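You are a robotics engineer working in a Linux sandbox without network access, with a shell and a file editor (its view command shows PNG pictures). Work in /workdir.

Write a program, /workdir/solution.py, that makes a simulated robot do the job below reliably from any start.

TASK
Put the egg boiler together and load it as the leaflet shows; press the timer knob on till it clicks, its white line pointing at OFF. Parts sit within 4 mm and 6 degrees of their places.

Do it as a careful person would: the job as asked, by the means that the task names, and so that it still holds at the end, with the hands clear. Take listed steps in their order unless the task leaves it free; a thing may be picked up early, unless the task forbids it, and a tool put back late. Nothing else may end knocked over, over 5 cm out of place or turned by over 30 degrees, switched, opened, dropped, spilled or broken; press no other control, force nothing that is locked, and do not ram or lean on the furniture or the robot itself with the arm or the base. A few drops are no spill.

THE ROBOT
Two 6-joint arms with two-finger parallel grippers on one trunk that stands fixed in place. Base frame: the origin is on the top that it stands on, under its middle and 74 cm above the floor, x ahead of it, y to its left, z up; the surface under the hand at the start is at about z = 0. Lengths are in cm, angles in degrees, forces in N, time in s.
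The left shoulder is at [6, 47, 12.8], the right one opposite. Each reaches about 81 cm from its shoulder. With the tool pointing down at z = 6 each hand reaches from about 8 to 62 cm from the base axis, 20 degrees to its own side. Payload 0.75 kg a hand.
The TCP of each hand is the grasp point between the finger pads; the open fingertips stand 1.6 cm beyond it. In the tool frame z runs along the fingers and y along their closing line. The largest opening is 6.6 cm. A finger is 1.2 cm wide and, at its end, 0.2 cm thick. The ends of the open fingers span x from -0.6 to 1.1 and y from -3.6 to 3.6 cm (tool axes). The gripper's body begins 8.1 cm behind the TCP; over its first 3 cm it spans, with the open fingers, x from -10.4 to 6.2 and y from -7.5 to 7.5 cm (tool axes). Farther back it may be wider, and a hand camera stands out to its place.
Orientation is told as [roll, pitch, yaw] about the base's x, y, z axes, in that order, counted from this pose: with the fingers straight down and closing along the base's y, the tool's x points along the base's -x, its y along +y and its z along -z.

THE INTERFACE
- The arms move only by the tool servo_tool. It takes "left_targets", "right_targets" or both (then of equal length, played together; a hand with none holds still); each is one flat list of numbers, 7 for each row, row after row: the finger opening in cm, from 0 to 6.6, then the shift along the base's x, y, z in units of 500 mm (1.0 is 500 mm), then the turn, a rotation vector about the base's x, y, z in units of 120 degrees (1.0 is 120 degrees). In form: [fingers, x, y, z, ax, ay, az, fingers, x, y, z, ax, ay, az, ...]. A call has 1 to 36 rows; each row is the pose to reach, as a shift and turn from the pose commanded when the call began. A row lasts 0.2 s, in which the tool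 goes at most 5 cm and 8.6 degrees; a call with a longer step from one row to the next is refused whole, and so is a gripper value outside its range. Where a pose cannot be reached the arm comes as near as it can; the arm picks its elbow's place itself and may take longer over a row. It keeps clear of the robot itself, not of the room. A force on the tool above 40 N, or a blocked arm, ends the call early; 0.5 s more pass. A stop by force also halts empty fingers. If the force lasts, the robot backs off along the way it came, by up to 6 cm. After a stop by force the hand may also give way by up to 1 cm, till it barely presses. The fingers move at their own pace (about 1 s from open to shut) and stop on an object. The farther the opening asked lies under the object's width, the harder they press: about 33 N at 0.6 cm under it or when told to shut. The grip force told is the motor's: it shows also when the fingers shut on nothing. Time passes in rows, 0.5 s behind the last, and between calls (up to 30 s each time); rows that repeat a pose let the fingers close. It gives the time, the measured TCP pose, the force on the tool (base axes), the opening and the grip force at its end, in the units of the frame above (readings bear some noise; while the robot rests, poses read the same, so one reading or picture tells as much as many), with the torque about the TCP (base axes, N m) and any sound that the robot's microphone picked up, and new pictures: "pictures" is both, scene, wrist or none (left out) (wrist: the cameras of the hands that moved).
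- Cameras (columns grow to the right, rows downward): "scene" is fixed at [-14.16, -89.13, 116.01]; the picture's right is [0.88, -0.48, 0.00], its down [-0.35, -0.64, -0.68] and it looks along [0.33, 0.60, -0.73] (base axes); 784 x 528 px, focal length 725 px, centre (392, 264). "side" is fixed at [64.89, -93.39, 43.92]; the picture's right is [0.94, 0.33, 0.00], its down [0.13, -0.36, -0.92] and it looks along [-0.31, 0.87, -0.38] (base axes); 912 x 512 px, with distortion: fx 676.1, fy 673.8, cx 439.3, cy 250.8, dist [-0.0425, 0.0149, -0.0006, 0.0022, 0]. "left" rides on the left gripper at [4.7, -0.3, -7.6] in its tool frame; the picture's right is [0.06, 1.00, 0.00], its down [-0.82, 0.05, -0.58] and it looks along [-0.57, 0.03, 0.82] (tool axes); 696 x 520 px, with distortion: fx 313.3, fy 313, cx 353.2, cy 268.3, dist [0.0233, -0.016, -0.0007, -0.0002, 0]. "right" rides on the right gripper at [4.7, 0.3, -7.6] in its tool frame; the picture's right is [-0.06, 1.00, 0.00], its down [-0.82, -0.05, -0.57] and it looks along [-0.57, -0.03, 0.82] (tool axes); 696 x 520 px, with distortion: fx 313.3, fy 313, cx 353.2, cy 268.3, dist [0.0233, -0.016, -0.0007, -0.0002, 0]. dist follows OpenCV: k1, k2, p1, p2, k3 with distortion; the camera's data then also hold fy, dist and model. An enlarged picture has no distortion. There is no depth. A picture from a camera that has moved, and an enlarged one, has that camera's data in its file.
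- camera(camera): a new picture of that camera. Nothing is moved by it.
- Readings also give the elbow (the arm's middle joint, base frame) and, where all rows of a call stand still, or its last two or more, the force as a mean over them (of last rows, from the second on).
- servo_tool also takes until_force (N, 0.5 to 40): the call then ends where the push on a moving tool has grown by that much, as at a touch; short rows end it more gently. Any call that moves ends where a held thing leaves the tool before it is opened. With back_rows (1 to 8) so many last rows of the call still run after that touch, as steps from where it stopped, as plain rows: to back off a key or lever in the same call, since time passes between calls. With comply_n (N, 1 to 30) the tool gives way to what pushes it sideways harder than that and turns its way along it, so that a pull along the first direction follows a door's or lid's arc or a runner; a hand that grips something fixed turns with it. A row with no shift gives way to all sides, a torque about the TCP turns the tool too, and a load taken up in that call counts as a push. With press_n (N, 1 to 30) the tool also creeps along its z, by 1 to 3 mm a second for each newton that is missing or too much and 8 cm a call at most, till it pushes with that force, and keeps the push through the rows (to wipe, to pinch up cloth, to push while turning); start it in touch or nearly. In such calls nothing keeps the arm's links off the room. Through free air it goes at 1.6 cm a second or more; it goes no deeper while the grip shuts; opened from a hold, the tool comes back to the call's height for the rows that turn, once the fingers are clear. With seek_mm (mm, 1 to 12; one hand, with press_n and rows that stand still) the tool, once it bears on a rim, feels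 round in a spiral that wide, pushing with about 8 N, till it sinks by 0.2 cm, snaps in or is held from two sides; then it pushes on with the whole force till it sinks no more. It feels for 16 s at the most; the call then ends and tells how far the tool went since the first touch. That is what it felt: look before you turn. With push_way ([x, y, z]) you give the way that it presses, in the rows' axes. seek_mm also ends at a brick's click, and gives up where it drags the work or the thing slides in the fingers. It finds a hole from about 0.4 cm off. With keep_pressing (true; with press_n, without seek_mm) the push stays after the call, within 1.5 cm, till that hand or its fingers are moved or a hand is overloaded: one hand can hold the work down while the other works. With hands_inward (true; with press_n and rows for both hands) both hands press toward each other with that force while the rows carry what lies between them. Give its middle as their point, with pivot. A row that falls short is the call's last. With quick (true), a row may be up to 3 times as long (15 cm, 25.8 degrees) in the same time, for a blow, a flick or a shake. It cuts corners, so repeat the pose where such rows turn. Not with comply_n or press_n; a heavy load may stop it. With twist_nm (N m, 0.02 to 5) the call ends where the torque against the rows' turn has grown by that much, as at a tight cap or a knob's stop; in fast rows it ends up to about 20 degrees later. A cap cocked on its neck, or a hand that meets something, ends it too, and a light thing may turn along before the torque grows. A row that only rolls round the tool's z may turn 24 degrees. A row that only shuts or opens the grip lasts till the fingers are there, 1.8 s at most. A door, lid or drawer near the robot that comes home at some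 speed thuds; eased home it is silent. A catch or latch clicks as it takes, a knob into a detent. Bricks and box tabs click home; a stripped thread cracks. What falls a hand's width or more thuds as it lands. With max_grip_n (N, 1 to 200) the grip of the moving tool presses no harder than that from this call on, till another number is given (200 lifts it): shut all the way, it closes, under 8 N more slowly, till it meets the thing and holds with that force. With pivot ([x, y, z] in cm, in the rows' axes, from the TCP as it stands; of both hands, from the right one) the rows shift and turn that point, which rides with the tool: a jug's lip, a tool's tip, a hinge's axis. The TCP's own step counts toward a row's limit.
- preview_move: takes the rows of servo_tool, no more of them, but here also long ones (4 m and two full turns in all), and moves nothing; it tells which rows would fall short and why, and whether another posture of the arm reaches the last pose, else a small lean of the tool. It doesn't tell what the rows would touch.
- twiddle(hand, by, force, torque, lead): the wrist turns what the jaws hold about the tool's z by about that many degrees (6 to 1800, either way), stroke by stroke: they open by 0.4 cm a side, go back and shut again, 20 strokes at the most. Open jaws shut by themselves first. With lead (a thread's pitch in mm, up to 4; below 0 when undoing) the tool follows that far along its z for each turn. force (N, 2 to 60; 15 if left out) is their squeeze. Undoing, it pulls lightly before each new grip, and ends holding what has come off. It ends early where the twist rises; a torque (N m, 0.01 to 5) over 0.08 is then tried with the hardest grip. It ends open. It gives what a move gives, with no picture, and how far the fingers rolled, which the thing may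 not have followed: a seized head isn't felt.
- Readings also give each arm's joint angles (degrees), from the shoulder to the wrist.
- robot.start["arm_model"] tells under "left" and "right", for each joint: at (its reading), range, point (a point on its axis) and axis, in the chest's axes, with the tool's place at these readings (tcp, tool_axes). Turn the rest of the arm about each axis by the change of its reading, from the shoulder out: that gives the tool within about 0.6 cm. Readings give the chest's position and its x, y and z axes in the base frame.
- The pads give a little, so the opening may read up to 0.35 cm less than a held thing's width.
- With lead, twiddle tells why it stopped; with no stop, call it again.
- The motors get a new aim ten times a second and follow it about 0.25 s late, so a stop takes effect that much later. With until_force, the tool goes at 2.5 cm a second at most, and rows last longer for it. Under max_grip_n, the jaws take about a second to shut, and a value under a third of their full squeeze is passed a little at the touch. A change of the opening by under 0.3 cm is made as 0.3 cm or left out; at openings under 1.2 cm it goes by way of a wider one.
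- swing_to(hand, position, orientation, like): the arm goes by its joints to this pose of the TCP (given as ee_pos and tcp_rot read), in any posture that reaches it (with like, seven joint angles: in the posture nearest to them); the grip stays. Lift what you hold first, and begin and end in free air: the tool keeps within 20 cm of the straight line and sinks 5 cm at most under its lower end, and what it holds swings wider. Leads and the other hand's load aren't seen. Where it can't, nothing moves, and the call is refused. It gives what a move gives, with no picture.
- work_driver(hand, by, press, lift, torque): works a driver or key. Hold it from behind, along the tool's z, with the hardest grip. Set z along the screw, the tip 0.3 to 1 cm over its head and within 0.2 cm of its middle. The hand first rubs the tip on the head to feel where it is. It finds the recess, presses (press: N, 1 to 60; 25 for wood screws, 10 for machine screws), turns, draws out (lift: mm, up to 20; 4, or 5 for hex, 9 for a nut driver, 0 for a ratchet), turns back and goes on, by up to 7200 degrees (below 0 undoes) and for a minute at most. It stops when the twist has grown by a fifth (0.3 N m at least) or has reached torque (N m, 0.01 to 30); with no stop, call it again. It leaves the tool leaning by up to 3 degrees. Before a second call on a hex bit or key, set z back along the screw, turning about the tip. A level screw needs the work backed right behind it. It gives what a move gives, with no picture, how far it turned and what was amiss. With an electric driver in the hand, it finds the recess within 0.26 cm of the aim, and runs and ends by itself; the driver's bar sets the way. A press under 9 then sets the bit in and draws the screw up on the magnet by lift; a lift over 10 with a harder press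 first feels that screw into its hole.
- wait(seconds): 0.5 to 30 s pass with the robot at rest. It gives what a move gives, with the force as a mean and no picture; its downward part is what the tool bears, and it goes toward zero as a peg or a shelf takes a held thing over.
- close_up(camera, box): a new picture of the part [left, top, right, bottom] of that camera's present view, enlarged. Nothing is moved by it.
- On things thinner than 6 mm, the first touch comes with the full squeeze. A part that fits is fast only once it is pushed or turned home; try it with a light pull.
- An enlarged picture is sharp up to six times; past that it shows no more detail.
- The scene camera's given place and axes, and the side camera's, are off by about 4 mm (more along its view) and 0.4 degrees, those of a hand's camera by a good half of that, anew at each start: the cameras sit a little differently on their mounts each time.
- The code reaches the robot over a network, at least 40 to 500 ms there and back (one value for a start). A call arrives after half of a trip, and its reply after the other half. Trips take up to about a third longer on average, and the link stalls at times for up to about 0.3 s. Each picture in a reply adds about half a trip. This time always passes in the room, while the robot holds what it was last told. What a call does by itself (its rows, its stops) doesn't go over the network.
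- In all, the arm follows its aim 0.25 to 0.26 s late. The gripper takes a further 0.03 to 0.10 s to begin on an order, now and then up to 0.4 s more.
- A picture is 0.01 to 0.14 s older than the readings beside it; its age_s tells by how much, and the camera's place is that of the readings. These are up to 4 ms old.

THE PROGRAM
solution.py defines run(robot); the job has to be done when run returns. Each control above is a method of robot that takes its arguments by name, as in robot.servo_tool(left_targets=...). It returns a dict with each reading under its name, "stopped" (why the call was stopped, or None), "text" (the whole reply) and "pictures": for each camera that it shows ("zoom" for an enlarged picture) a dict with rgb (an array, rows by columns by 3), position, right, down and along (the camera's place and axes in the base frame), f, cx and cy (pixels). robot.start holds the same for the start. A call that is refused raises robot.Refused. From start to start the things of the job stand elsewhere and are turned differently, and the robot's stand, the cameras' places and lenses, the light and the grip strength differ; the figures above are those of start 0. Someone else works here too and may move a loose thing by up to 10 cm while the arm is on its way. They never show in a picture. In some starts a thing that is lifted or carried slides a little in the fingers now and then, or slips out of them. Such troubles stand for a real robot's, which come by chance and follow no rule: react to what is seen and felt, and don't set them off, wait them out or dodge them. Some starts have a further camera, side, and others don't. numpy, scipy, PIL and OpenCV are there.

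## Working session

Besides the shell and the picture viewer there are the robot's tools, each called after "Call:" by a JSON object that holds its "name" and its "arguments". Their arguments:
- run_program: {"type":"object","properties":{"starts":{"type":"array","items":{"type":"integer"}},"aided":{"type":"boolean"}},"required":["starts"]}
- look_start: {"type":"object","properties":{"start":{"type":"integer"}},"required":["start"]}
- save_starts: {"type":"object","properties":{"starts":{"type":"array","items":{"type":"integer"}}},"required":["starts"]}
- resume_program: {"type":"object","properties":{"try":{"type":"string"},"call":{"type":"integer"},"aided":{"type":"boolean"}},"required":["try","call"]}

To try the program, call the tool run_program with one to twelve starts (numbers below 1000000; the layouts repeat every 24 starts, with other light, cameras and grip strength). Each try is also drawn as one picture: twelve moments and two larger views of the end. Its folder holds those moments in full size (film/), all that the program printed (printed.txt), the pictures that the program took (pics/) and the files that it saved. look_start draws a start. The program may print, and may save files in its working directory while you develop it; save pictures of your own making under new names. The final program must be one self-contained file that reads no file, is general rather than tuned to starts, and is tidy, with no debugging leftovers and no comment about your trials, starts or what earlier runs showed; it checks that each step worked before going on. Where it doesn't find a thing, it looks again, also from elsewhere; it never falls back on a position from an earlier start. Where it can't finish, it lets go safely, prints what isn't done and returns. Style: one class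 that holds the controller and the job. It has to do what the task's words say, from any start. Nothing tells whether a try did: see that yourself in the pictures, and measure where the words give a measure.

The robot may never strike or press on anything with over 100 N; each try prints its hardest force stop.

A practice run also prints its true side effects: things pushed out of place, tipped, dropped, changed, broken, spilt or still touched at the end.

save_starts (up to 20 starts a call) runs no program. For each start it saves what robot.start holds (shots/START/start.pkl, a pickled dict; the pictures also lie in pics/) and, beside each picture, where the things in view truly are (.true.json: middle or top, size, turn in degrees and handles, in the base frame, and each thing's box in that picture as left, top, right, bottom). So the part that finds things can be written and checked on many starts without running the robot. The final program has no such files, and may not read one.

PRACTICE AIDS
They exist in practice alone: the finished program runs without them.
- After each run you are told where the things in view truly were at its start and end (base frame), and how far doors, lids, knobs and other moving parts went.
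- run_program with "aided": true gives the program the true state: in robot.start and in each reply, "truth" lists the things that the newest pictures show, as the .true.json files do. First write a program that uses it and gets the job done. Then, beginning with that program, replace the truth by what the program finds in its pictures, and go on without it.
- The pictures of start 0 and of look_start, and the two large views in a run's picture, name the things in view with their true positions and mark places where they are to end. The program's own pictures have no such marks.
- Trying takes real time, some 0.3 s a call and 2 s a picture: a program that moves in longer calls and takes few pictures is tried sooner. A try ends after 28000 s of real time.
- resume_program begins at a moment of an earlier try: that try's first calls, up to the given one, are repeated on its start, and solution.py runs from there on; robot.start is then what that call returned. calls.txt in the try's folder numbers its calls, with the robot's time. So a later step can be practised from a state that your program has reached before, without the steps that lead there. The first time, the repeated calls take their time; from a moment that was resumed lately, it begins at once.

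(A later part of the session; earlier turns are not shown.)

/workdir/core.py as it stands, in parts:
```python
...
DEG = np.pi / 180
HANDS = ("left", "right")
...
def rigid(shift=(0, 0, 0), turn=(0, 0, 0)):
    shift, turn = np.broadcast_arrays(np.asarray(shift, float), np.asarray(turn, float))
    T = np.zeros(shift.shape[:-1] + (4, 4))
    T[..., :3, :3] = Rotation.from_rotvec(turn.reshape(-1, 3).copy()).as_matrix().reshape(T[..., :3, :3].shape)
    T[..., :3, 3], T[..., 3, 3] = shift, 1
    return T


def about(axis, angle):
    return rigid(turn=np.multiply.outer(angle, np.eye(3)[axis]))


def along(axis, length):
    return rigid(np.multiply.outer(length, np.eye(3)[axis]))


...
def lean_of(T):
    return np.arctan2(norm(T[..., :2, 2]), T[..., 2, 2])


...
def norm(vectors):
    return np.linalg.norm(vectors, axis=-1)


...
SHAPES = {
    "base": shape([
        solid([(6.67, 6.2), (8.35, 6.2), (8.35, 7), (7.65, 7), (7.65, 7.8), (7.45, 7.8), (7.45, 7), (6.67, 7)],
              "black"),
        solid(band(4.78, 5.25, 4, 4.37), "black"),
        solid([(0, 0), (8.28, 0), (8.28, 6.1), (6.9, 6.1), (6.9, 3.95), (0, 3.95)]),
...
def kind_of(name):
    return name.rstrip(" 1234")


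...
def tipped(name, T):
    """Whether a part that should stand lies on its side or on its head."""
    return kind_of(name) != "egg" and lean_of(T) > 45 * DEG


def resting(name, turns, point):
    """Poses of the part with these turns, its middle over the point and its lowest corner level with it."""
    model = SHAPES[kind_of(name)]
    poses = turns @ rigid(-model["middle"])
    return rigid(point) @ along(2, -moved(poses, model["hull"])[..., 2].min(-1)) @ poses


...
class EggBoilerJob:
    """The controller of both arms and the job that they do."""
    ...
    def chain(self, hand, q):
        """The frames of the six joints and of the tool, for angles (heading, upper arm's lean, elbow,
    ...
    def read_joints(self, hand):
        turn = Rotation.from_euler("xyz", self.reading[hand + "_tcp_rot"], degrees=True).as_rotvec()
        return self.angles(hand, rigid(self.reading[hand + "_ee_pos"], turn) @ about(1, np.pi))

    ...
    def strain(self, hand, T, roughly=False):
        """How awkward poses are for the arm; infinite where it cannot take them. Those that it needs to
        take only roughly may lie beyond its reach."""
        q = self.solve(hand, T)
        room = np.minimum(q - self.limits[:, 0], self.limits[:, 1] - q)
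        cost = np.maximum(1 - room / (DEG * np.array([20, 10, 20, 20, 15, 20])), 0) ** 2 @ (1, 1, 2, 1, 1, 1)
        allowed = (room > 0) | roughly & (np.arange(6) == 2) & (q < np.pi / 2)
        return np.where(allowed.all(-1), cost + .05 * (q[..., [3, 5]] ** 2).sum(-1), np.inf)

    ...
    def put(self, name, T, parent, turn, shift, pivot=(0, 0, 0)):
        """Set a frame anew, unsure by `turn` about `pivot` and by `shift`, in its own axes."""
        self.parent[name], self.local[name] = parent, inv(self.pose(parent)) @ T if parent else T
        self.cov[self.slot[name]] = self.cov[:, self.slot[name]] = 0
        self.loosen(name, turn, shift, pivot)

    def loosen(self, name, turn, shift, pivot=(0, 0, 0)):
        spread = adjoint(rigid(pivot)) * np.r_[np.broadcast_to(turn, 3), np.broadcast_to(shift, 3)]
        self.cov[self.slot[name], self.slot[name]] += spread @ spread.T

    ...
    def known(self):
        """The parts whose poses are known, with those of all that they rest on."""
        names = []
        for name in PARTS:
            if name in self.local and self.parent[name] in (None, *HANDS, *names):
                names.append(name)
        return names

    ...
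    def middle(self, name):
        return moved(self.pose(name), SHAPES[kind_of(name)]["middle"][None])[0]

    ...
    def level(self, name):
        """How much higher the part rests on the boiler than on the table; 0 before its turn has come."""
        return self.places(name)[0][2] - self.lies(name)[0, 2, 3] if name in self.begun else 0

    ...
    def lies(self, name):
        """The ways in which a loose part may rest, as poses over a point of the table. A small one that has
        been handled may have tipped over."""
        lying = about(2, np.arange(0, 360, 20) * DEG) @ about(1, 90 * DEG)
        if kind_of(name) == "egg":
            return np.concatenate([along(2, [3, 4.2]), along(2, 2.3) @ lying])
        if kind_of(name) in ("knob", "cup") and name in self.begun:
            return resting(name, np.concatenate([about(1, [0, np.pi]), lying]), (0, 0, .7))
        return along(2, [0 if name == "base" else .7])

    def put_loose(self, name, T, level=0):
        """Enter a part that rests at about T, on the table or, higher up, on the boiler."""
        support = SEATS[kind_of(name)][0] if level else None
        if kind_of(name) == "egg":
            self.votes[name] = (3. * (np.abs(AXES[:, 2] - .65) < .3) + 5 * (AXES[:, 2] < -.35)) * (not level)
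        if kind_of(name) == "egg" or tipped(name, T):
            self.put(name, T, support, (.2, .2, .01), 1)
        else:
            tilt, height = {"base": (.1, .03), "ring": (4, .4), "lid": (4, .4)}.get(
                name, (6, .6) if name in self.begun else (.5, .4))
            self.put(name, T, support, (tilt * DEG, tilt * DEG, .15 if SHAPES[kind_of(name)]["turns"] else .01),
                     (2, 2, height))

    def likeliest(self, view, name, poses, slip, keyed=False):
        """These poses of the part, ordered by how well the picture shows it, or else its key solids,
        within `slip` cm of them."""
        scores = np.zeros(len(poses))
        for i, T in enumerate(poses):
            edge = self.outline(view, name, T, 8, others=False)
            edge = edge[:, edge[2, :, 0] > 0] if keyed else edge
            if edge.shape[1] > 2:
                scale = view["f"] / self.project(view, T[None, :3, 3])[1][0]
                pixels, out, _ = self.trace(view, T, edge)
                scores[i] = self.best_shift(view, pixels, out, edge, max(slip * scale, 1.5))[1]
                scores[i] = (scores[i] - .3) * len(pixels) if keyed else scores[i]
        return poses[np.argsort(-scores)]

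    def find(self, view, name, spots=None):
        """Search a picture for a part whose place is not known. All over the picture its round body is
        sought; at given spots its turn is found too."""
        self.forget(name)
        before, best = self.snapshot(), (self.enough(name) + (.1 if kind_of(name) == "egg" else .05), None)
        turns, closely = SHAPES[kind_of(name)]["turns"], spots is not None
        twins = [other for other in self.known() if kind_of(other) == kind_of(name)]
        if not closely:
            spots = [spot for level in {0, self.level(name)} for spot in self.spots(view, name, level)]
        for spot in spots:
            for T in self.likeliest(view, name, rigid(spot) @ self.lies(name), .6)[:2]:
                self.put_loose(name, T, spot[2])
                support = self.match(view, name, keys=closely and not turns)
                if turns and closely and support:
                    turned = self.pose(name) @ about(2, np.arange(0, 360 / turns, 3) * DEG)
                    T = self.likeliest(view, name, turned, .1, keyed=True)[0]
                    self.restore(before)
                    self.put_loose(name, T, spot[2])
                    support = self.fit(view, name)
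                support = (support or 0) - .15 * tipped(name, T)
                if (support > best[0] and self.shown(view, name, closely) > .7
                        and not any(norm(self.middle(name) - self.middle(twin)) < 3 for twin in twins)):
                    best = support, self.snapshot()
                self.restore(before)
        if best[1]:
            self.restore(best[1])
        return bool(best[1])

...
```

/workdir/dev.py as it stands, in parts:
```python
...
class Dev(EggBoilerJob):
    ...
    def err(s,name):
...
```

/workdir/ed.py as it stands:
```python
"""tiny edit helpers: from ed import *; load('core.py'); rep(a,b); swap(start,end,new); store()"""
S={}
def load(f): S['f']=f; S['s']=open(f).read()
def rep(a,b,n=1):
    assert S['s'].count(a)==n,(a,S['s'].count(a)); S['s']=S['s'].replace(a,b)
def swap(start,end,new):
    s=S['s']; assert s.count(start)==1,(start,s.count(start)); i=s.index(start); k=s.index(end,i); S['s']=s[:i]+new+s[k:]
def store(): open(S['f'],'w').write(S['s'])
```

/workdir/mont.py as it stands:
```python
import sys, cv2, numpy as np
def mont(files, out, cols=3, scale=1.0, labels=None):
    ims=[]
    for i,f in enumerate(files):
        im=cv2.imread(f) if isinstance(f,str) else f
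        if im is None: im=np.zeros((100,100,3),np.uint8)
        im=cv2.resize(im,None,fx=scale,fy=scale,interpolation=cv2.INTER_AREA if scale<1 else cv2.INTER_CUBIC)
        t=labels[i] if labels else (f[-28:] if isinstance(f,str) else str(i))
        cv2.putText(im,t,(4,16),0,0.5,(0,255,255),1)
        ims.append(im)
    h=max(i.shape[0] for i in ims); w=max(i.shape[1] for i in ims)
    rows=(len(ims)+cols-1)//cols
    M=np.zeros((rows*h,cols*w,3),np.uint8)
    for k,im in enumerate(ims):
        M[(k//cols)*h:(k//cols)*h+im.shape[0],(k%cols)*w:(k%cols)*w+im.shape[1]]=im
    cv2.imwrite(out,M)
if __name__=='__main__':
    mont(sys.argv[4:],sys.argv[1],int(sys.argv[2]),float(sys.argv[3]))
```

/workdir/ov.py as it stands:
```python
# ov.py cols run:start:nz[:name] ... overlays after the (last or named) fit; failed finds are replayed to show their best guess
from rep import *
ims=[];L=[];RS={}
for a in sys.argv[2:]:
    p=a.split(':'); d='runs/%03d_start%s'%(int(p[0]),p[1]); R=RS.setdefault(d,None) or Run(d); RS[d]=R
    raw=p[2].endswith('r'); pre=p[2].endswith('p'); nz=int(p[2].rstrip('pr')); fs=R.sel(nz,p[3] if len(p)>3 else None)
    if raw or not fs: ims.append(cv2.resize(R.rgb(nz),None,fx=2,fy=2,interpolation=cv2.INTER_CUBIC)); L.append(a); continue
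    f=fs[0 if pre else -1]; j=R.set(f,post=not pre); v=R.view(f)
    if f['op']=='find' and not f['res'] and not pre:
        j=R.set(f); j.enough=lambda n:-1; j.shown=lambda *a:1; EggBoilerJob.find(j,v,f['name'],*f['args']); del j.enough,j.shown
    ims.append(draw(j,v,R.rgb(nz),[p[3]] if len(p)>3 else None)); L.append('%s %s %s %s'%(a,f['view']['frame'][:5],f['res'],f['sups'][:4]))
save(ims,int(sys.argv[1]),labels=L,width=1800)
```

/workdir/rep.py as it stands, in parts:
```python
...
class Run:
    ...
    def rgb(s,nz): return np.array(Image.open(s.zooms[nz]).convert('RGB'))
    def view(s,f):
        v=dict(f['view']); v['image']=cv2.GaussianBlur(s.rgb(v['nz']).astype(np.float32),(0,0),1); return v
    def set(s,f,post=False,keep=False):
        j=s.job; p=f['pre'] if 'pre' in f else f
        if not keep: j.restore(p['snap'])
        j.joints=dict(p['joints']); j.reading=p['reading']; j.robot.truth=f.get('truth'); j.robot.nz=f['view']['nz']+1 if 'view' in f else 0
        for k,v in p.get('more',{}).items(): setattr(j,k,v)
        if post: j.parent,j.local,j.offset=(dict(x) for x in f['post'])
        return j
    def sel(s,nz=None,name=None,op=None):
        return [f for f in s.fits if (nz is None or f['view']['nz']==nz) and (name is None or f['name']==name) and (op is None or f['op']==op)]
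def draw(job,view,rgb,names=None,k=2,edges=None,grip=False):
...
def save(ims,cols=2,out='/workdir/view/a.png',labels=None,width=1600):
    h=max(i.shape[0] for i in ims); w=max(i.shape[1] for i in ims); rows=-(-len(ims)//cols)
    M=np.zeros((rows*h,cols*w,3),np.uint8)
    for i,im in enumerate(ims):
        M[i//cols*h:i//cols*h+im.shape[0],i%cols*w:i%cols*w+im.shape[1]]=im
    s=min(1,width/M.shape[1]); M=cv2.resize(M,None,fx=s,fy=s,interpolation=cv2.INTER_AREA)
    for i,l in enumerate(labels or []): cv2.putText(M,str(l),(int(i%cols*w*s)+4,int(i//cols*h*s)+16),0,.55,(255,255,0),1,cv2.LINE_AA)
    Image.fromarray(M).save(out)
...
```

```bash
cd /workdir; grep -E "travel right" runs/035_start3/printed.txt | tail -12 | cut -c1-200; sed -n '/TIPPED knob/,/FOUND knob/p' runs/035_start7/printed.txt | cut -c1-200;  python3 - <<'E'
from rep import *
R=Run('runs/035_start3')
for i in range(180,187):
    k,kw,d=R.calls[i]
    if k=='servo_tool': print(i+1,list(kw)[0],len(kw[list(kw)[0]])//7,d['right_joint angles'],d['right_ee_pos'],d['right_tcp_rot'])
print(R.d['start']['arm_model']['right']['range'])
E
python3 ov.py 2 35:7:34 35:7:35
```

```text
[54 z35] travel right [ 35.29 -16.07   7.55] q [ 60.  28.  93. -37.  62. -73.] miss [-0.04 -0.16 -0.15] 5.9s cpu 0.0
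[64 z38] travel right [21.67 -1.14 11.86] q [  52.   32.  115.  129.   64. -152.] miss [-0.28 -0.01 -0.32] 6.2s cpu 0.3
[70 z38] travel right [19.38 -7.13 28.89] q [ 70.  21.  55.   3. 100.   2.] miss [ 0.1   0.34 -0.26] 9.4s cpu 0.0
[73 z40] travel right [ 27.33 -10.89  27.14] q [ 51.  18.  62.  17.  94. -60.] miss [ 0.08  0.13 -0.78] 7.4s cpu 0.0
[78 z42] travel right [ 19.7  -19.14  23.2 ] q [ 62. -24. 117.   3.  47.   1.] miss [ 0.1   0.31 -0.89] 14.9s cpu 0.0
[98 z45] travel right [22.23 -8.04  7.63] q [ 53.  17. 112.  58.  34. -87.] miss [-0.26  0.   -0.31] 3.7s cpu 0.0
[108 z48] travel right [21.05 -3.16  5.63] q [ 79.  58.  47. -19. 104. -37.] miss [ 0.21 -0.15  0.22] 4.8s cpu 0.1
[115 z48] travel right [22.14 -4.96  9.21] q [ 63.  29.  82.  14.  64. -49.] miss [-0.02 -0.09 -0.24] 9.0s cpu 0.0
[117 z49] travel right [20.02 -8.75 29.44] q [ 68.  22.  51.   3. 107.   2.] miss [ 0.02  0.15 -0.2 ] 3.8s cpu 0.0
[120 z51] travel right [21.58 -3.01  7.69] q [69. 37. 72.  2. 72.  2.] miss [-0.08  0.01 -0.31] 11.0s cpu 0.0
[124 z52] travel right [ 14.46 -37.06  20.3 ] q [-176.  -66.  136.  -41.  133.  113.] miss [ 1.04 -1.22 -0.81] 12.3s cpu 0.5
[187 z64] travel right [ 26.   -43.01  27.82] q [-73. -41. 113. -24. 114.  62.] miss [25.96 12.28  0.63] 9.9s cpu 0.8
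[63 z32] TIPPED knob ([22.5, 8.6, 0.9], 'tilt', 0)
[63 z32] LOCATE knob
[64 z32] travel right [21.33 -4.92 28.09] q [70. 23. 54.  1. 91. -1.] miss [ 0.1   0.18 -0.17] 7.2s cpu 0.0
[65 z33] find right33 knob False [0.65, 0.7, None, None, None, None, None, None, 0.63, 0.69, None, None, None, None, 0.32, 0.27] 
[66 z33] travel right [30.34 -6.54 27.07] q [ 53.  30.  46.  14.  94. -60.] miss [ 0.04  0.16 -0.35] 4.2s cpu 0.0
[67 z34] find right34 knob True [0.89, 0.69, 0.0, None, 0.34, 0.27, None, None, 0.73, 0.7, 0.0, 0.0, 0.15, 0.15, 0.62, 0.21] err [ 0.   -0.38  0.37] tilt 168.4/0 yaw -135.6
[68 z35] find right35 knob True [0.85, 0.85, 0.72, 0.67] err [-0.26  0.1  -0.4 ] tilt 178.9/0 yaw -136.0
[70 z35] FOUND knob lean 179 [22.24  8.7   0.5 ] true ([22.5, 8.6, 0.9], 'tilt', 0)
183 left_targets 16 [2.6, -78.9, 0.0, 147.4, 30.4, 82.5, -41.7] [13.86, -36.61, 20.5] [3.1, -41.5, 47.0]
184 right_targets 23 [92.9, -80.6, 0.0, 126.0, 28.7, 123.3, -86.8] [-1.76, -52.19, 26.52] [-13.9, -20.8, -159.4]
185 right_targets 22 [100.6, -81.0, 0.0, 124.8, 27.8, 125.6, -90.9] [-0.41, -53.92, 26.71] [-14.4, -18.7, -147.7]
186 right_targets 22 [102.4, -81.1, 0.0, 124.5, 27.5, 125.7, -91.0] [-0.09, -54.14, 26.78] [-14.6, -18.3, -145.9]
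187 right_targets 22 [106.4, -81.9, 0.0, 124.1, 27.0, 125.8, -91.0] [0.59, -54.7, 26.8] [-15.5, -17.6, -141.9]
[[-175.0, 175.0], [-104.0, 70.0], [0.0, 0.0], [2.0, 178.0], [-175.0, 175.0], [-105.0, 126.0], [-175.0, 175.0]]
```

View /workdir/view/a.png

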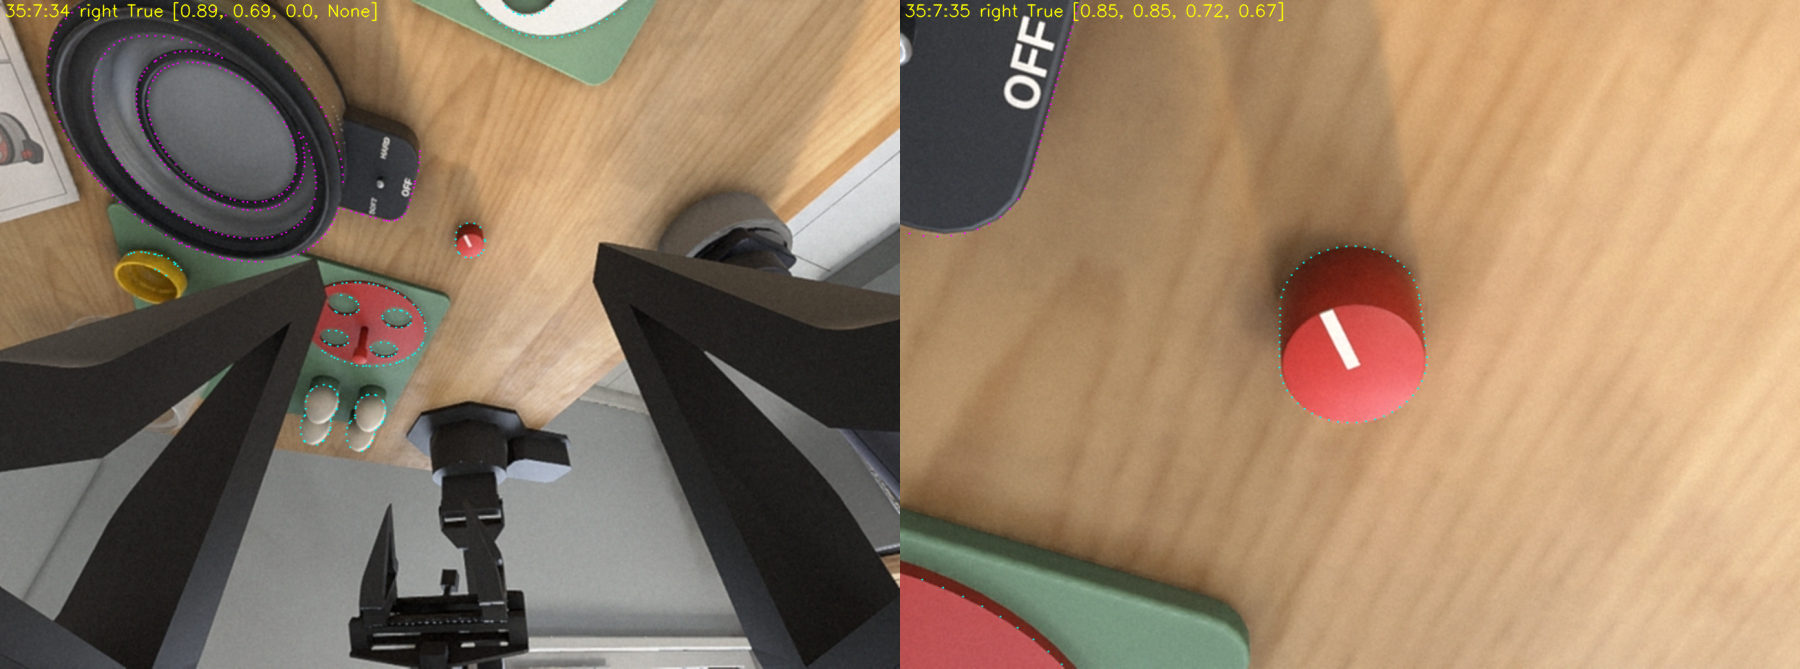

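```bash
cd /workdir; python3 - <<'E'
from rep import *
rows=[]
for d in sorted(glob.glob('runs/03[0-3]_*')):
    R=Run(d); j=R.job
    for k,kw,r in R.calls:
        if k!='servo_tool': continue
        j.reading=r
        for h in HANDS:
            if h+'_targets' in kw:
                q=j.read_joints(h); w=j.chain(h,q)[4][:3,3]-j.shoulder[h]
                rows.append((np.degrees(q[0])*(1 if h=='right' else -1),norm(w[:2]),int(d.split('start')[1]),abs(np.degrees(q[0])-r[h+'_joint angles'][0])))
r=np.array(rows); print(len(r)); print('heading inward',np.percentile(r[:,0],[0,.1,1,50,99,99.9,100]).round()); print('radius',np.percentile(r[:,1],[0,.1,1,5,50]).round(1)); print(r[r[:,1]<9].round()[:40].tolist())
E
```

```text
10203
heading inward [-49. -35.  -9.  51.  80.  85. 103.]
radius [10.6 13.3 17.4 19.8 46.3]
[]
```

```bash
cd /workdir; cat > /tmp/e.py <<'E'
import sys; sys.path.insert(0,'/workdir')
from ed import *
load('core.py')
rep('''            edge = edge[:, edge[2, :, 0] > 0] if keyed else edge
''','''            edge = edge[:, edge[2, :, 0] == keyed]
''')
rep('''        """These poses of the part, ordered by how well the picture shows it, or else its key solids,
        within `slip` cm of them."""''','''        """These poses of the part, ordered by how well the picture shows its body, or else its key solids,
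        within `slip` cm of them."""''')
rep('''        """How awkward poses are for the arm; infinite where it cannot take them. Those that it needs to
        take only roughly may lie beyond its reach."""''','''        """How awkward poses are for the arm; infinite where it cannot take them or has its wrist over its
        shoulder. Those that it needs to take only roughly may lie beyond its reach."""''')
rep('''        return np.where(allowed.all(-1), cost''','''        ahead = np.sin(q[..., 1:3].cumsum(-1)) @ self.links[:2] > 8
        return np.where(allowed.all(-1) & ahead, cost''')
store()
E
python3 /tmp/e.py; python3 replay.py find knob 35 -v | cut -c1-200; python3 replay.py find cup 35 -v | cut -c1-200;  for r in 030_start99 031_start117 031_start119 031_start110 031_start118; do echo $r; grep -E "LOCATE|DROP|left the tool" runs/$r/printed.txt | cut -c1-60 | tail -7 | tr '\n' ';'; echo; done
```

```text
1 left  !28>!28@1 [0.26, 0.29, 0.18, 0.19]  
7 left  94>94 [0.94, 0.55, None, 0.58] err [-0.58 -0.26 -0.11] tilt 0.0/0 yaw 21.9 
9 left  92c>92 [0.92, 0.91] err [-0.45 -0.52 -0.19] tilt 0.4/0 yaw -2.1 
39 right 83>83 [0.76, 0.82, None, None, None, None, None, None, 0.69, 0.83, 0.0, 0.0, 0.0, 0.0, 0.15, 0.19] err [-0.27 -1.07  1.72] tilt 90.4/90 yaw -1.0 knob in base [18.2  -1.74  3.15] turn [ 63.55 
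40 right !48c>!48@40 [0.42, 0.36, 0.48, 0.48]  
41 right 86>85 [0.82, 0.82, None, None, None, None, None, None, 0.85, 0.82, None, None, None, None, 0.0, 0.0] err [ 0.38 -1.21  1.67] tilt 89.9/90 yaw 3.5 knob in base [17.83 -3.36  3.09] turn [-76.52
42 right 86c>86 [0.86, 0.83, 0.81, 0.74] err [-0.2   0.16 -0.42] tilt 89.6/90 yaw -86.5 
50 right 76>87 [0.82, 0.87, None, None, None, None, None, None, 0.83, 0.82, 0.18, None, 0.0, None, 0.26, 0.21] err [-0.15 -0.9   2.44] tilt 7.0/0 yaw 110.4 knob in base [18.25  3.9   2.46] turn [  -2.
51 right 85c>85 [0.79, 0.77, 0.81, 0.85] err [ 0.12 -0.17 -0.41] tilt 0.5/0 yaw 0.2 
035_start3 !28>!28@1 94>94 92c>92 83>83 !48c>!48@40 86>85 86c>86 76>87 85c>85
1 left  94>94 [0.94, 0.3, 0.24, 0.17] err [ 0.04  0.03 -0.16] tilt 0.0/0 yaw 152.3 
5 left  90c>90 [0.9, 0.9] err [-0.06  0.02 -0.26] tilt 0.1/0 yaw 0.5 
33 right !70>85 [0.82, 0.85, None, None, None, None, None, None, 0.63, 0.69, 0.0, None, None, None, 0.32, 0.27] err [-0.13 -0.24  0.45] tilt 3.3/0 yaw 43.9 
34 right 89>89 [0.89, 0.89, 0.0, None, 0.34, 0.27, None, None, 0.73, 0.7, 0.0, 0.0, 0.15, 0.15, 0.3, 0.19] err [ 0.   -0.35  0.46] tilt 3.8/0 yaw 44.1 
35 right 85c>87 [0.85, 0.85, 0.84, 0.87] err [-0.27  0.11 -0.31] tilt 0.8/0 yaw 0.2 
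44 left  91>91 [0.91, 0.91, 0.0, 0.4, 0.63, 0.0, 0.0, 0.52, 0.0, 0.0, None, None, 0.32, 0.25, 0.13, 0.17] err [-0.1   0.14  0.56] tilt 4.3/180 yaw 116.0 
45 left  88c>88 [0.88, 0.32, 0.86, 0.8] err [-0.07  0.08 -0.11] tilt 177.7/180 yaw -82.0 
55 left  87>87 [0.87, 0.6, None, 0.0, 0.36, 0.0, None, 0.0, 0.0, 0.0, None, 0.19, 0.15, 0.15, 0.23, 0.25] err [-0.16  0.02  0.01] tilt 178.5/0 yaw -35.1 
56 left  86c>86 [0.81, 0.86, 0.82, 0.8] err [-0.1  -0.03 -0.35] tilt 0.4/0 yaw 0.3 
035_start7 94>94 90c>90 !70>85 89>89 85c>87 91>91 88c>88 87>87 86c>86
1 left  91>91 [0.91, 0.77, 0.4, 0.22] err [-0.35 -0.06 -0.28] tilt 0.1/0 
4 left  89c>89 [0.89] err [-0.38  0.07 -0.24] tilt 0.2/0 
1 left  79>79 [0.79, 0.31, 0.25, 0.18] err [-0.33 -0.06 -0.4 ] tilt 0.3/0 
5 left  88c>88 [0.88] err [-0.31 -0.13 -0.2 ] tilt 0.2/0 
56 left  92>92 [0.92, 0.84, 0.48, 0.51, 0.47, 0.27, 0.25, 0.23] err [-0.04  0.34 -0.27] tilt 1.6/0 
57 left  91c>91 [0.91, 0.62] err [-0.07  0.32 -0.42] tilt 0.3/0 
62 left  85>85 [0.8, 0.85, 0.37, 0.38, 0.46, 0.23, 0.22, 0.25] err [ 0.13  0.18 -0.82] tilt 6.5/0 
63 left  90c>90 [0.9, 0.67] err [ 0.06  0.2  -0.33] tilt 0.3/0 
035_start3 91>91 89c>89 79>79 88c>88 92>92 91c>91 85>85 90c>90
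1 left  93>93 [0.8, 0.93, 0.21, 0.34] err [ 1.08  0.37 -0.28] tilt 0.3/0 
6 left  88c>88 [0.88] err [ 1.05  0.49 -0.21] tilt 0.2/0 
1 left  80>80 [0.8, 0.26, 0.31, 0.29] err [ 1.17  0.04 -0.37] tilt 0.4/0 
7 left  84c>84 [0.84] err [ 1.12  0.2  -0.23] tilt 0.2/0 
61 left  93>93 [0.93, 0.93, 0.42, 0.38, 0.2, 0.2, 0.58, 0.55] err [-0.12  0.11 -0.91] tilt 4.9/180 
62 left  92c>92 [0.92, 0.55] err [-0.06  0.07 -0.59] tilt 179.8/180 
67 left  83>83 [0.81, 0.83, 0.46, 0.58, 0.23, 0.0, 0.46, 0.3] err [-0.1  -0.   -0.33] tilt 1.6/0 
68 left  88c>88 [0.88, 0.69] err [-0.08 -0.04 -0.57] tilt 0.2/0 
76 left  89>89 [0.88, 0.89, None, 0.14, 0.1, 0.21, 0.46, 0.35] err [-0.14  0.11 -1.01] tilt 1.1/180 
77 left  91c>91 [0.91, 0.45] err [ 0.01 -0.06 -0.52] tilt 179.7/180 
82 left  90>90 [0.9, 0.77, 0.19, 0.2, 0.55, 0.36, 0.3, 0.64] err [-0.07 -0.06 -0.35] tilt 5.7/0 
83 left  90c>90 [0.71, 0.9] err [-0.04 -0.07 -0.58] tilt 0.1/0 
035_start7 93>93 88c>88 80>80 84c>84 93>93 92c>92 83>83 88c>88 89>89 91c>91 90>90 90c>90
030_start99
[380 z148] FOLLOW False ['stopped in row 21 (left hand): the;Trying again: the left arm was stopped: stopped in row 21 (l;[382 z148] LOCATE ring;[416 z163] LOCATE ring;[447 z180] LOCATE ring;
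031_start117
[165 z69] DROP dish row 5/20 from [ 35.65 -29.18  12.59] lan;[167 z69] LOCATE dish;[218 z89] DROP egg rack row 8/12 from [37.07  3.18 13.85] la;[220 z89] LOCATE egg rack;[262 z112] LOCATE egg rack;[305 z141] LOCATE egg rack;
031_start119
[92 z44] LOCATE knob;[355 z143] DROP ring row 14/21 from [44.65 11.41 19.51] land;[357 z143] LOCATE ring;[392 z159] LOCATE ring;[423 z176] LOCATE ring;
031_start110
[590 z243] LOCATE lid;[631 z263] LOCATE lid;[639 z267] LOCATE lid;[675 z284] LOCATE lid;[720 z307] LOCATE cup rack;[758 z326] LOCATE cup rack;[784 z338] LOCATE cup rack;
031_start118
[557 z217] DROP lid row 17/21 from [38.22 -6.73 26.67] lande;[559 z217] LOCATE lid;[601 z238] LOCATE lid;[610 z244] LOCATE lid;[619 z250] LOCATE lid;[628 z256] LOCATE lid;[637 z262] LOCATE lid;
```

```bash
cd /workdir; python3 ov.py 3 30:99:149r 30:99:150r 30:99:151r 31:117:90r 31:117:91r 31:117:92r 31:119:144r 31:119:145r 31:119:146r 31:118:218r 31:118:219r 31:110:264r
```

```text
(no output)
```

View /workdir/view/a.png

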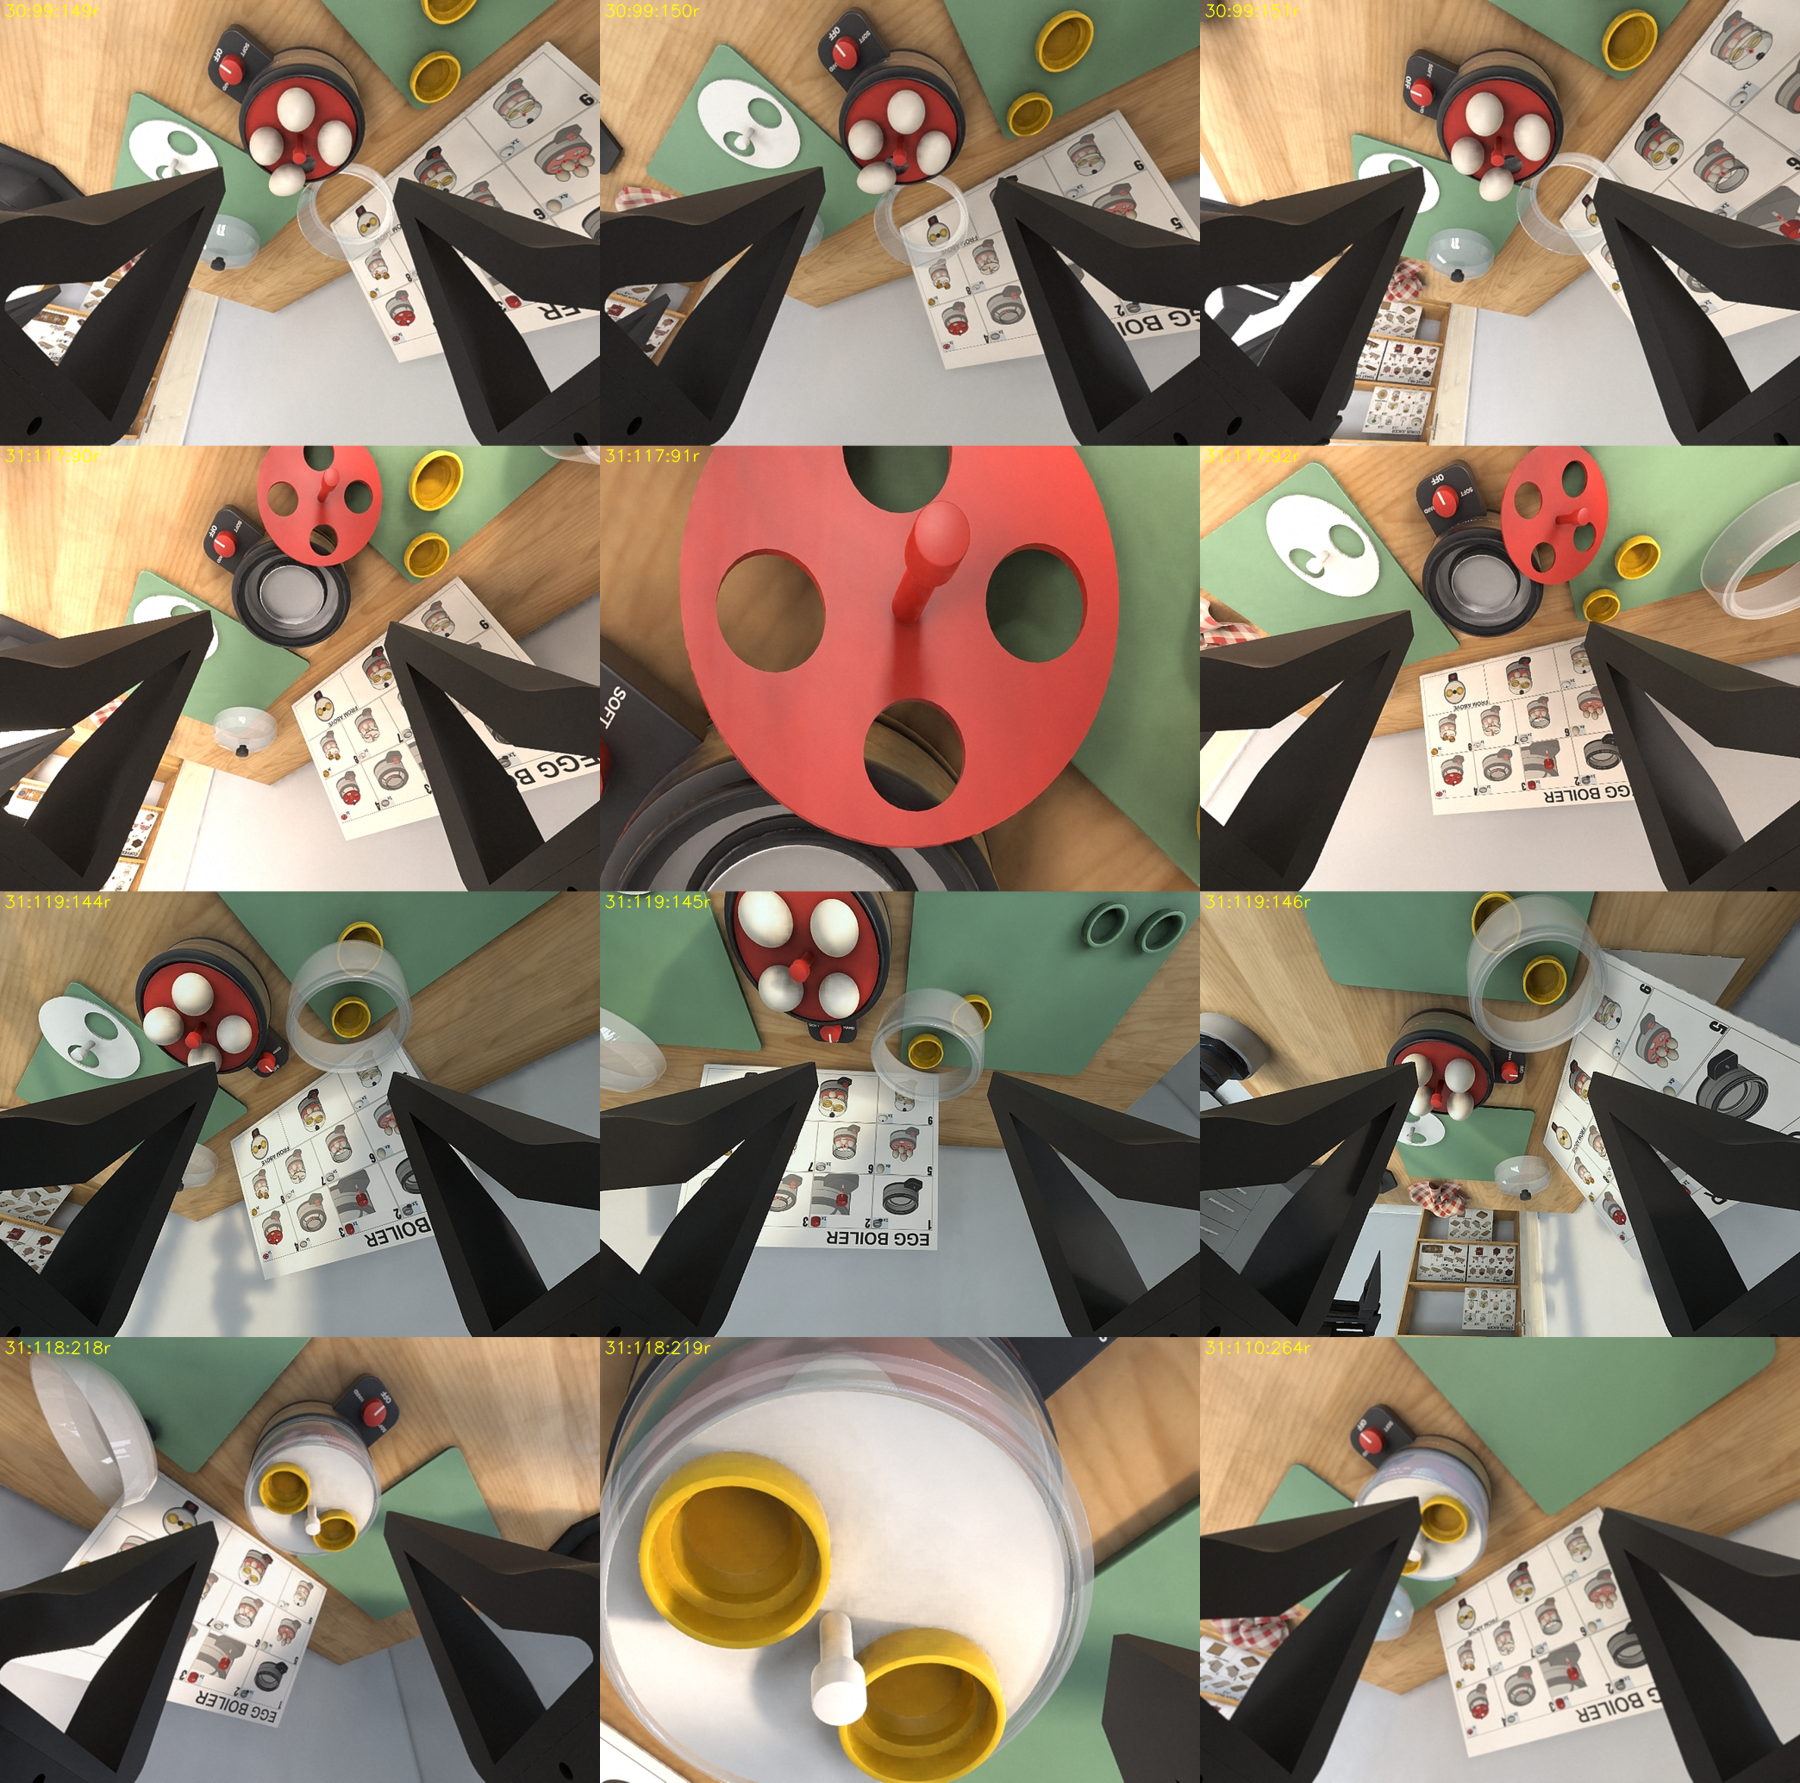

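```bash
cd /workdir; cat > t9.py <<'E'
from rep import *
import time
class J(dev.Dev):
    def lies(s,name):
        if name in s.begun and kind_of(name) not in('egg','cup','knob'):
            lean=(about(2,np.arange(0,360,45)*DEG)[:,None]@about(1,np.array([15,30])*DEG)).reshape(-1,4,4)
            return resting(name,np.concatenate([rigid()[None],lean]),(0,0,.7))
        return super().lies(name)
    def likeliest(s,view,name,poses,slip,keyed=False):
        return super().likeliest(view,name,poses,slip if keyed else SL,keyed)
    def put_loose(s,name,T,level=0):
        super().put_loose(name,T,level)
        if lean_of(T)>.2: s.loosen(name,(.12,.12,0),1)
    def spots(s,view,name,level):
        keep={n:s.local.pop(n) for n in s.known() if SHAPES[kind_of(n)]['radius']<SHAPES[kind_of(name)]['radius']/2}
        r=super().spots(view,name,level); s.local.update(keep); print('  spots',level,[p[:2].round().tolist() for p in r]); return r
SL=float(sys.argv[1]); ims=[];L=[]
for a in sys.argv[2:]:
    r,st,nz=a.split(':'); R=Run('runs/%03d_start%s'%(int(r),st),J); nz=int(nz)
    for f in R.sel(nz,op='find')[:1]:
        j=R.set(f); j.sups=[]; v=R.view(f); t=time.time(); n=f['name']
        res=EggBoilerJob.find(j,v,n,*f.get('args',())); print(a,n,res,j.sups,j.err(n),'%.0fs'%(time.time()-t),flush=True)
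        ims.append(draw(j,v,R.rgb(nz),[n])); L.append(a)
save(ims,3,labels=L,width=1800)
E
timeout 550 python3 t9.py 1.5 31:117:90 31:117:91 31:117:92 31:119:144 31:119:145 31:119:146 30:99:149 30:99:150 30:99:151
```

```text
  spots 0 [[36.0, 11.0], [22.0, -4.0], [24.0, -5.0], [59.0, -24.0]]
  spots 6.2966489034246855 [[45.0, 0.0], [38.0, 7.0], [32.0, 7.0]]
31:117:90 egg rack True [0.82, 0.27, 0.1, 0.12, 0.18, 0.18, 0.18, 0.19, 0.13, 0.16, 0.08, 0.08, 0.04, 0.07] err [ 0.07 -2.43  0.33] tilt 15.8/33 yaw -38.7 3s
31:117:91 egg rack False [0.04, 0.29, 0.0, 0.06]  2s
  spots 0 [[37.0, 11.0], [25.0, -5.0], [39.0, 18.0], [60.0, 28.0]]
  spots 6.2966489034246855 [[44.0, 5.0], [44.0, -0.0]]
31:117:92 egg rack True [0.36, 0.82, 0.15, 0.18, 0.2, 0.15, 0.24, 0.34, 0.13, 0.16, 0.16, 0.13] err [-1.1  -3.27 -0.41] tilt 42.2/33 yaw 22.1 3s
  spots 0 [[49.0, 16.0], [62.0, -8.0], [27.0, -0.0], [62.0, 5.0]]
  spots 6.299170537035922 [[46.0, 6.0], [32.0, 4.0], [40.0, 10.0], [40.0, 6.0]]
31:119:144 ring True [0.82, 0.39, 0.44, 0.3, 0.18, 0.13, 0.28, 0.19, 0.17, 0.19, 0.21, 0.2, 0.14, 0.19, 0.22, 0.21] err [ 0.2   0.9  -0.19] tilt 13.3/13 4s
  spots 0 [[49.0, 16.0], [48.0, 2.0], [63.0, 13.0], [58.0, 12.0]]
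  spots 6.299170537035922 [[38.0, 6.0], [36.0, 6.0], [45.0, 2.0]]
31:119:145 ring True [0.84, 0.37, 0.16, 0.16, 0.38, 0.16, 0.29, 0.42, 0.23, 0.21, 0.24, 0.21, 0.24, 0.16] err [ 0.26  0.84 -0.09] tilt 13.1/13 3s
  spots 0 [[48.0, 16.0], [31.0, -45.0], [36.0, -52.0], [40.0, -54.0]]
  spots 6.299170537035922 [[33.0, 6.0]]
31:119:146 ring True [0.83, 0.41, 0.18, 0.37, 0.31, 0.46, 0.51, 0.33, 0.2, 0.27] err [ 0.14  0.97 -0.2 ] tilt 13.4/13 2s
  spots 0 [[55.0, -5.0], [48.0, 8.0], [50.0, -6.0], [39.0, 8.0]]
  spots 6.2937679151533 [[38.0, 3.0], [36.0, -3.0], [34.0, 1.0], [46.0, -3.0]]
30:99:149 ring True [0.34, 0.33, 0.17, 0.12, 0.28, 0.43, 0.16, 0.19, 0.17, 0.25, 0.25, 0.14, 0.17, 0.19, 0.21, 0.23] err [-0.15 -0.03 -1.05] tilt 18.1/151 4s
  spots 0 [[55.0, -6.0], [46.0, 19.0], [59.0, -10.0], [57.0, -7.0]]
  spots 6.2937679151533 [[37.0, 2.0], [42.0, 2.0], [34.0, 6.0], [48.0, -4.0]]
30:99:150 ring True [0.35, 0.26, 0.16, 0.22, 0.23, 0.28, 0.38, 0.24, 0.22, 0.26, 0.16, 0.16, 0.13, 0.16, 0.22, 0.21] err [0.46 0.12 0.26] tilt 16.4/151 4s
  spots 0 [[62.0, 11.0], [55.0, -5.0], [48.0, 8.0], [41.0, -41.0]]
  spots 6.2937679151533 [[38.0, 3.0], [38.0, -2.0], [48.0, -2.0], [35.0, 2.0]]
30:99:151 ring True [0.24, 0.2, 0.39, 0.15, 0.17, 0.16, 0.3, 0.33, 0.22, 0.14, 0.21, 0.18, 0.25, 0.13, 0.17, 0.16] err [-0.86  1.05  0.73] tilt 31.1/151 3s
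```

```bash
cd /workdir; cat > /tmp/e.py <<'E'
import sys; sys.path.insert(0,'/workdir')
from ed import *
load('core.py')
swap('''        """The ways in which a loose part may rest''','''    def put_loose''','''        """The ways in which a loose part may rest, as poses over a point of the table, upright first. After
        a fall a small part may have tipped over, and a large one may lean on something."""
        around = about(2, np.arange(0, 360, 20) * DEG)
        if kind_of(name) == "egg":
            return np.concatenate([along(2, [3, 4.2]), along(2, 2.3) @ around @ about(1, 90 * DEG)])
        if name not in self.begun:
            return along(2, [0 if name == "base" else .7])
        ends, lean = ((0, 180), 90) if kind_of(name) in ("knob", "cup") else ((0,), 22)
        return resting(name, np.r_[about(1, DEG * np.array(ends)), around @ about(1, lean * DEG)], (0, 0, .7))

''')
rep('''        if kind_of(name) == "egg" or tipped(name, T):
            self.put(name, T, support, (.2, .2, .01), 1)
''','''            self.put(name, T, support, (.2, .2, .01), 1)
        elif lean_of(T) > 15 * DEG:
            self.put(name, T, support, (.2, .2, .15), 1.5)
''')
rep('''            for T in self.likeliest(view, name, rigid(spot) @ self.lies(name), .6)[:2]:
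''','''            lies = rigid(spot) @ self.lies(name)
            for T in lies[0], *self.likeliest(view, name, lies[1:], max(.6, SHAPES[kind_of(name)]["radius"] / 5))[:2]:
''')
rep('''                support = (support or 0) - .15 * tipped(name, T)
''','''                support = (support or 0) - .18 * (kind_of(name) != "egg" and lean_of(T) > 15 * DEG)
''')
rep('''        sought; at given spots its turn is found too."""''','''        sought; at given spots its turn is found too. A fallen pose needs more proof than an upright one."""''')
store()
E
python3 /tmp/e.py; awk 'length>120' core.py; cat > t9.py <<'E'
from rep import *
import time
ims=[];L=[]
for a in sys.argv[1:]:
    r,st,nz=a.split(':'); R=Run('runs/%03d_start%s'%(int(r),st)); nz=int(nz)
    for f in R.sel(nz,op='find')[:1]:
        j=R.set(f); j.sups=[]; v=R.view(f); t=time.time(); n=f['name']
        res=EggBoilerJob.find(j,v,n,*f.get('args',())); print(a,n,res,j.sups,j.err(n),'%.0fs'%(time.time()-t),flush=True)
        if res and not f.get('args'):
            spot=np.r_[j.middle(n)[:2],j.level(n) if j.parent[n] else 0]; j=R.set(f); j.sups=[]; res=EggBoilerJob.find(j,v,n,[spot]); print('    again',res,j.sups,j.err(n))
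E
timeout 550 python3 t9.py 31:117:90 31:117:91 31:117:92 31:117:93 31:117:94 31:119:144 31:119:145 31:119:146 30:99:149 30:99:150 30:99:151 | cut -c1-230
```

```text
31:117:90 egg rack True [0.57, 0.78, 0.82, 0.1, 0.16, 0.16, 0.15, 0.22, 0.2, 0.2, 0.16, 0.19, 0.16, 0.14, 0.15, 0.08, 0.1, 0.1, 0.83, 0.81, 0.41] err [-0.   -2.45  1.02] tilt 16.0/33 yaw 14.2 4s
    again False [0.7, 0.43, 0.55, 0.45, 0.53, 0.26] 
31:117:91 egg rack False [0.04, 0.29, 0.32, 0.19, 0.12, 0.27]  3s
31:117:92 egg rack True [0.36, 0.87, 0.89, 0.14, 0.11, 0.15, 0.07, 0.18, 0.21, 0.25, 0.23, 0.27, 0.16, 0.18, 0.13, 0.12, 0.13, 0.14] err [-0.38  0.34  0.01] tilt 33.1/33 yaw -4.2 3s
    again True [0.24, 0.22, 0.83, 0.75, 0.87, 0.76] err [-0.49  0.36  0.15] tilt 33.2/33 yaw 8.3
31:117:93 egg rack False [0.17, 0.58, 0.53, 0.36, 0.37, 0.4, 0.16, 0.15, 0.17, 0.31, 0.34, 0.3, 0.1, 0.12, 0.12, 0.13, 0.17, 0.12, 0.06, 0.22, 0.08]  4s
31:117:94 egg rack True [0.07, 0.49, 0.92, 0.23, 0.33, 0.25, 0.13, 0.13, 0.18, 0.14, 0.3, 0.48, 0.13, 0.13, 0.11] err [-0.46  0.25 -0.07] tilt 32.9/33 yaw 40.3 3s
    again True [0.13, 0.13, 0.92, 0.88, 0.91, 0.88] err [-0.47  0.26 -0.07] tilt 32.9/33 yaw 8.2
31:119:144 ring False [0.25, 0.38, 0.38, 0.09, 0.1, 0.13, 0.2, 0.31, 0.27, 0.29, 0.52, 0.46, 0.19, 0.23, 0.16, 0.15, 0.17, 0.16, 0.15, 0.15, 0.17, 0.19, 0.23, 0.19]  5s
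31:119:145 ring False [0.2, 0.21, 0.21, 0.18, 0.34, 0.32, 0.32, 0.26, 0.23, 0.19, 0.2, 0.23, 0.18, 0.17, 0.21, 0.18, 0.15, 0.15]  3s
31:119:146 ring True [0.27, 0.32, 0.26, 0.42, 0.33, 0.39, 0.32, 0.41, 0.36, 0.2, 0.22, 0.27, 0.13, 0.22, 0.21] err [-12.6  -68.24  -0.76] tilt 9.7/13 2s
    again False [0.34, 0.32, 0.41] 
30:99:149 ring False [0.27, 0.32, 0.35, 0.18, 0.18, 0.21, 0.17, 0.33, 0.32, 0.16, 0.2, 0.19, 0.27, 0.23, 0.25, 0.14, 0.23, 0.13, 0.17, 0.16, 0.15, 0.15, 0.19, 0.27]  5s
30:99:150 ring False [0.3, 0.42, 0.41, 0.13, 0.18, 0.17, 0.3, 0.29, 0.18, 0.18, 0.22, 0.38, 0.27, 0.2, 0.15, 0.15, 0.14, 0.16, 0.15, 0.2, 0.14, 0.26, 0.22, 0.35]  5s
30:99:151 ring False [0.14, 0.12, 0.21, 0.29, 0.35, 0.31, 0.18, 0.17, 0.18, 0.32, 0.29, 0.35, 0.27, 0.19, 0.17, 0.21, 0.18, 0.13, 0.21, 0.32, 0.17, 0.18, 0.19, 0.21]  4s
```

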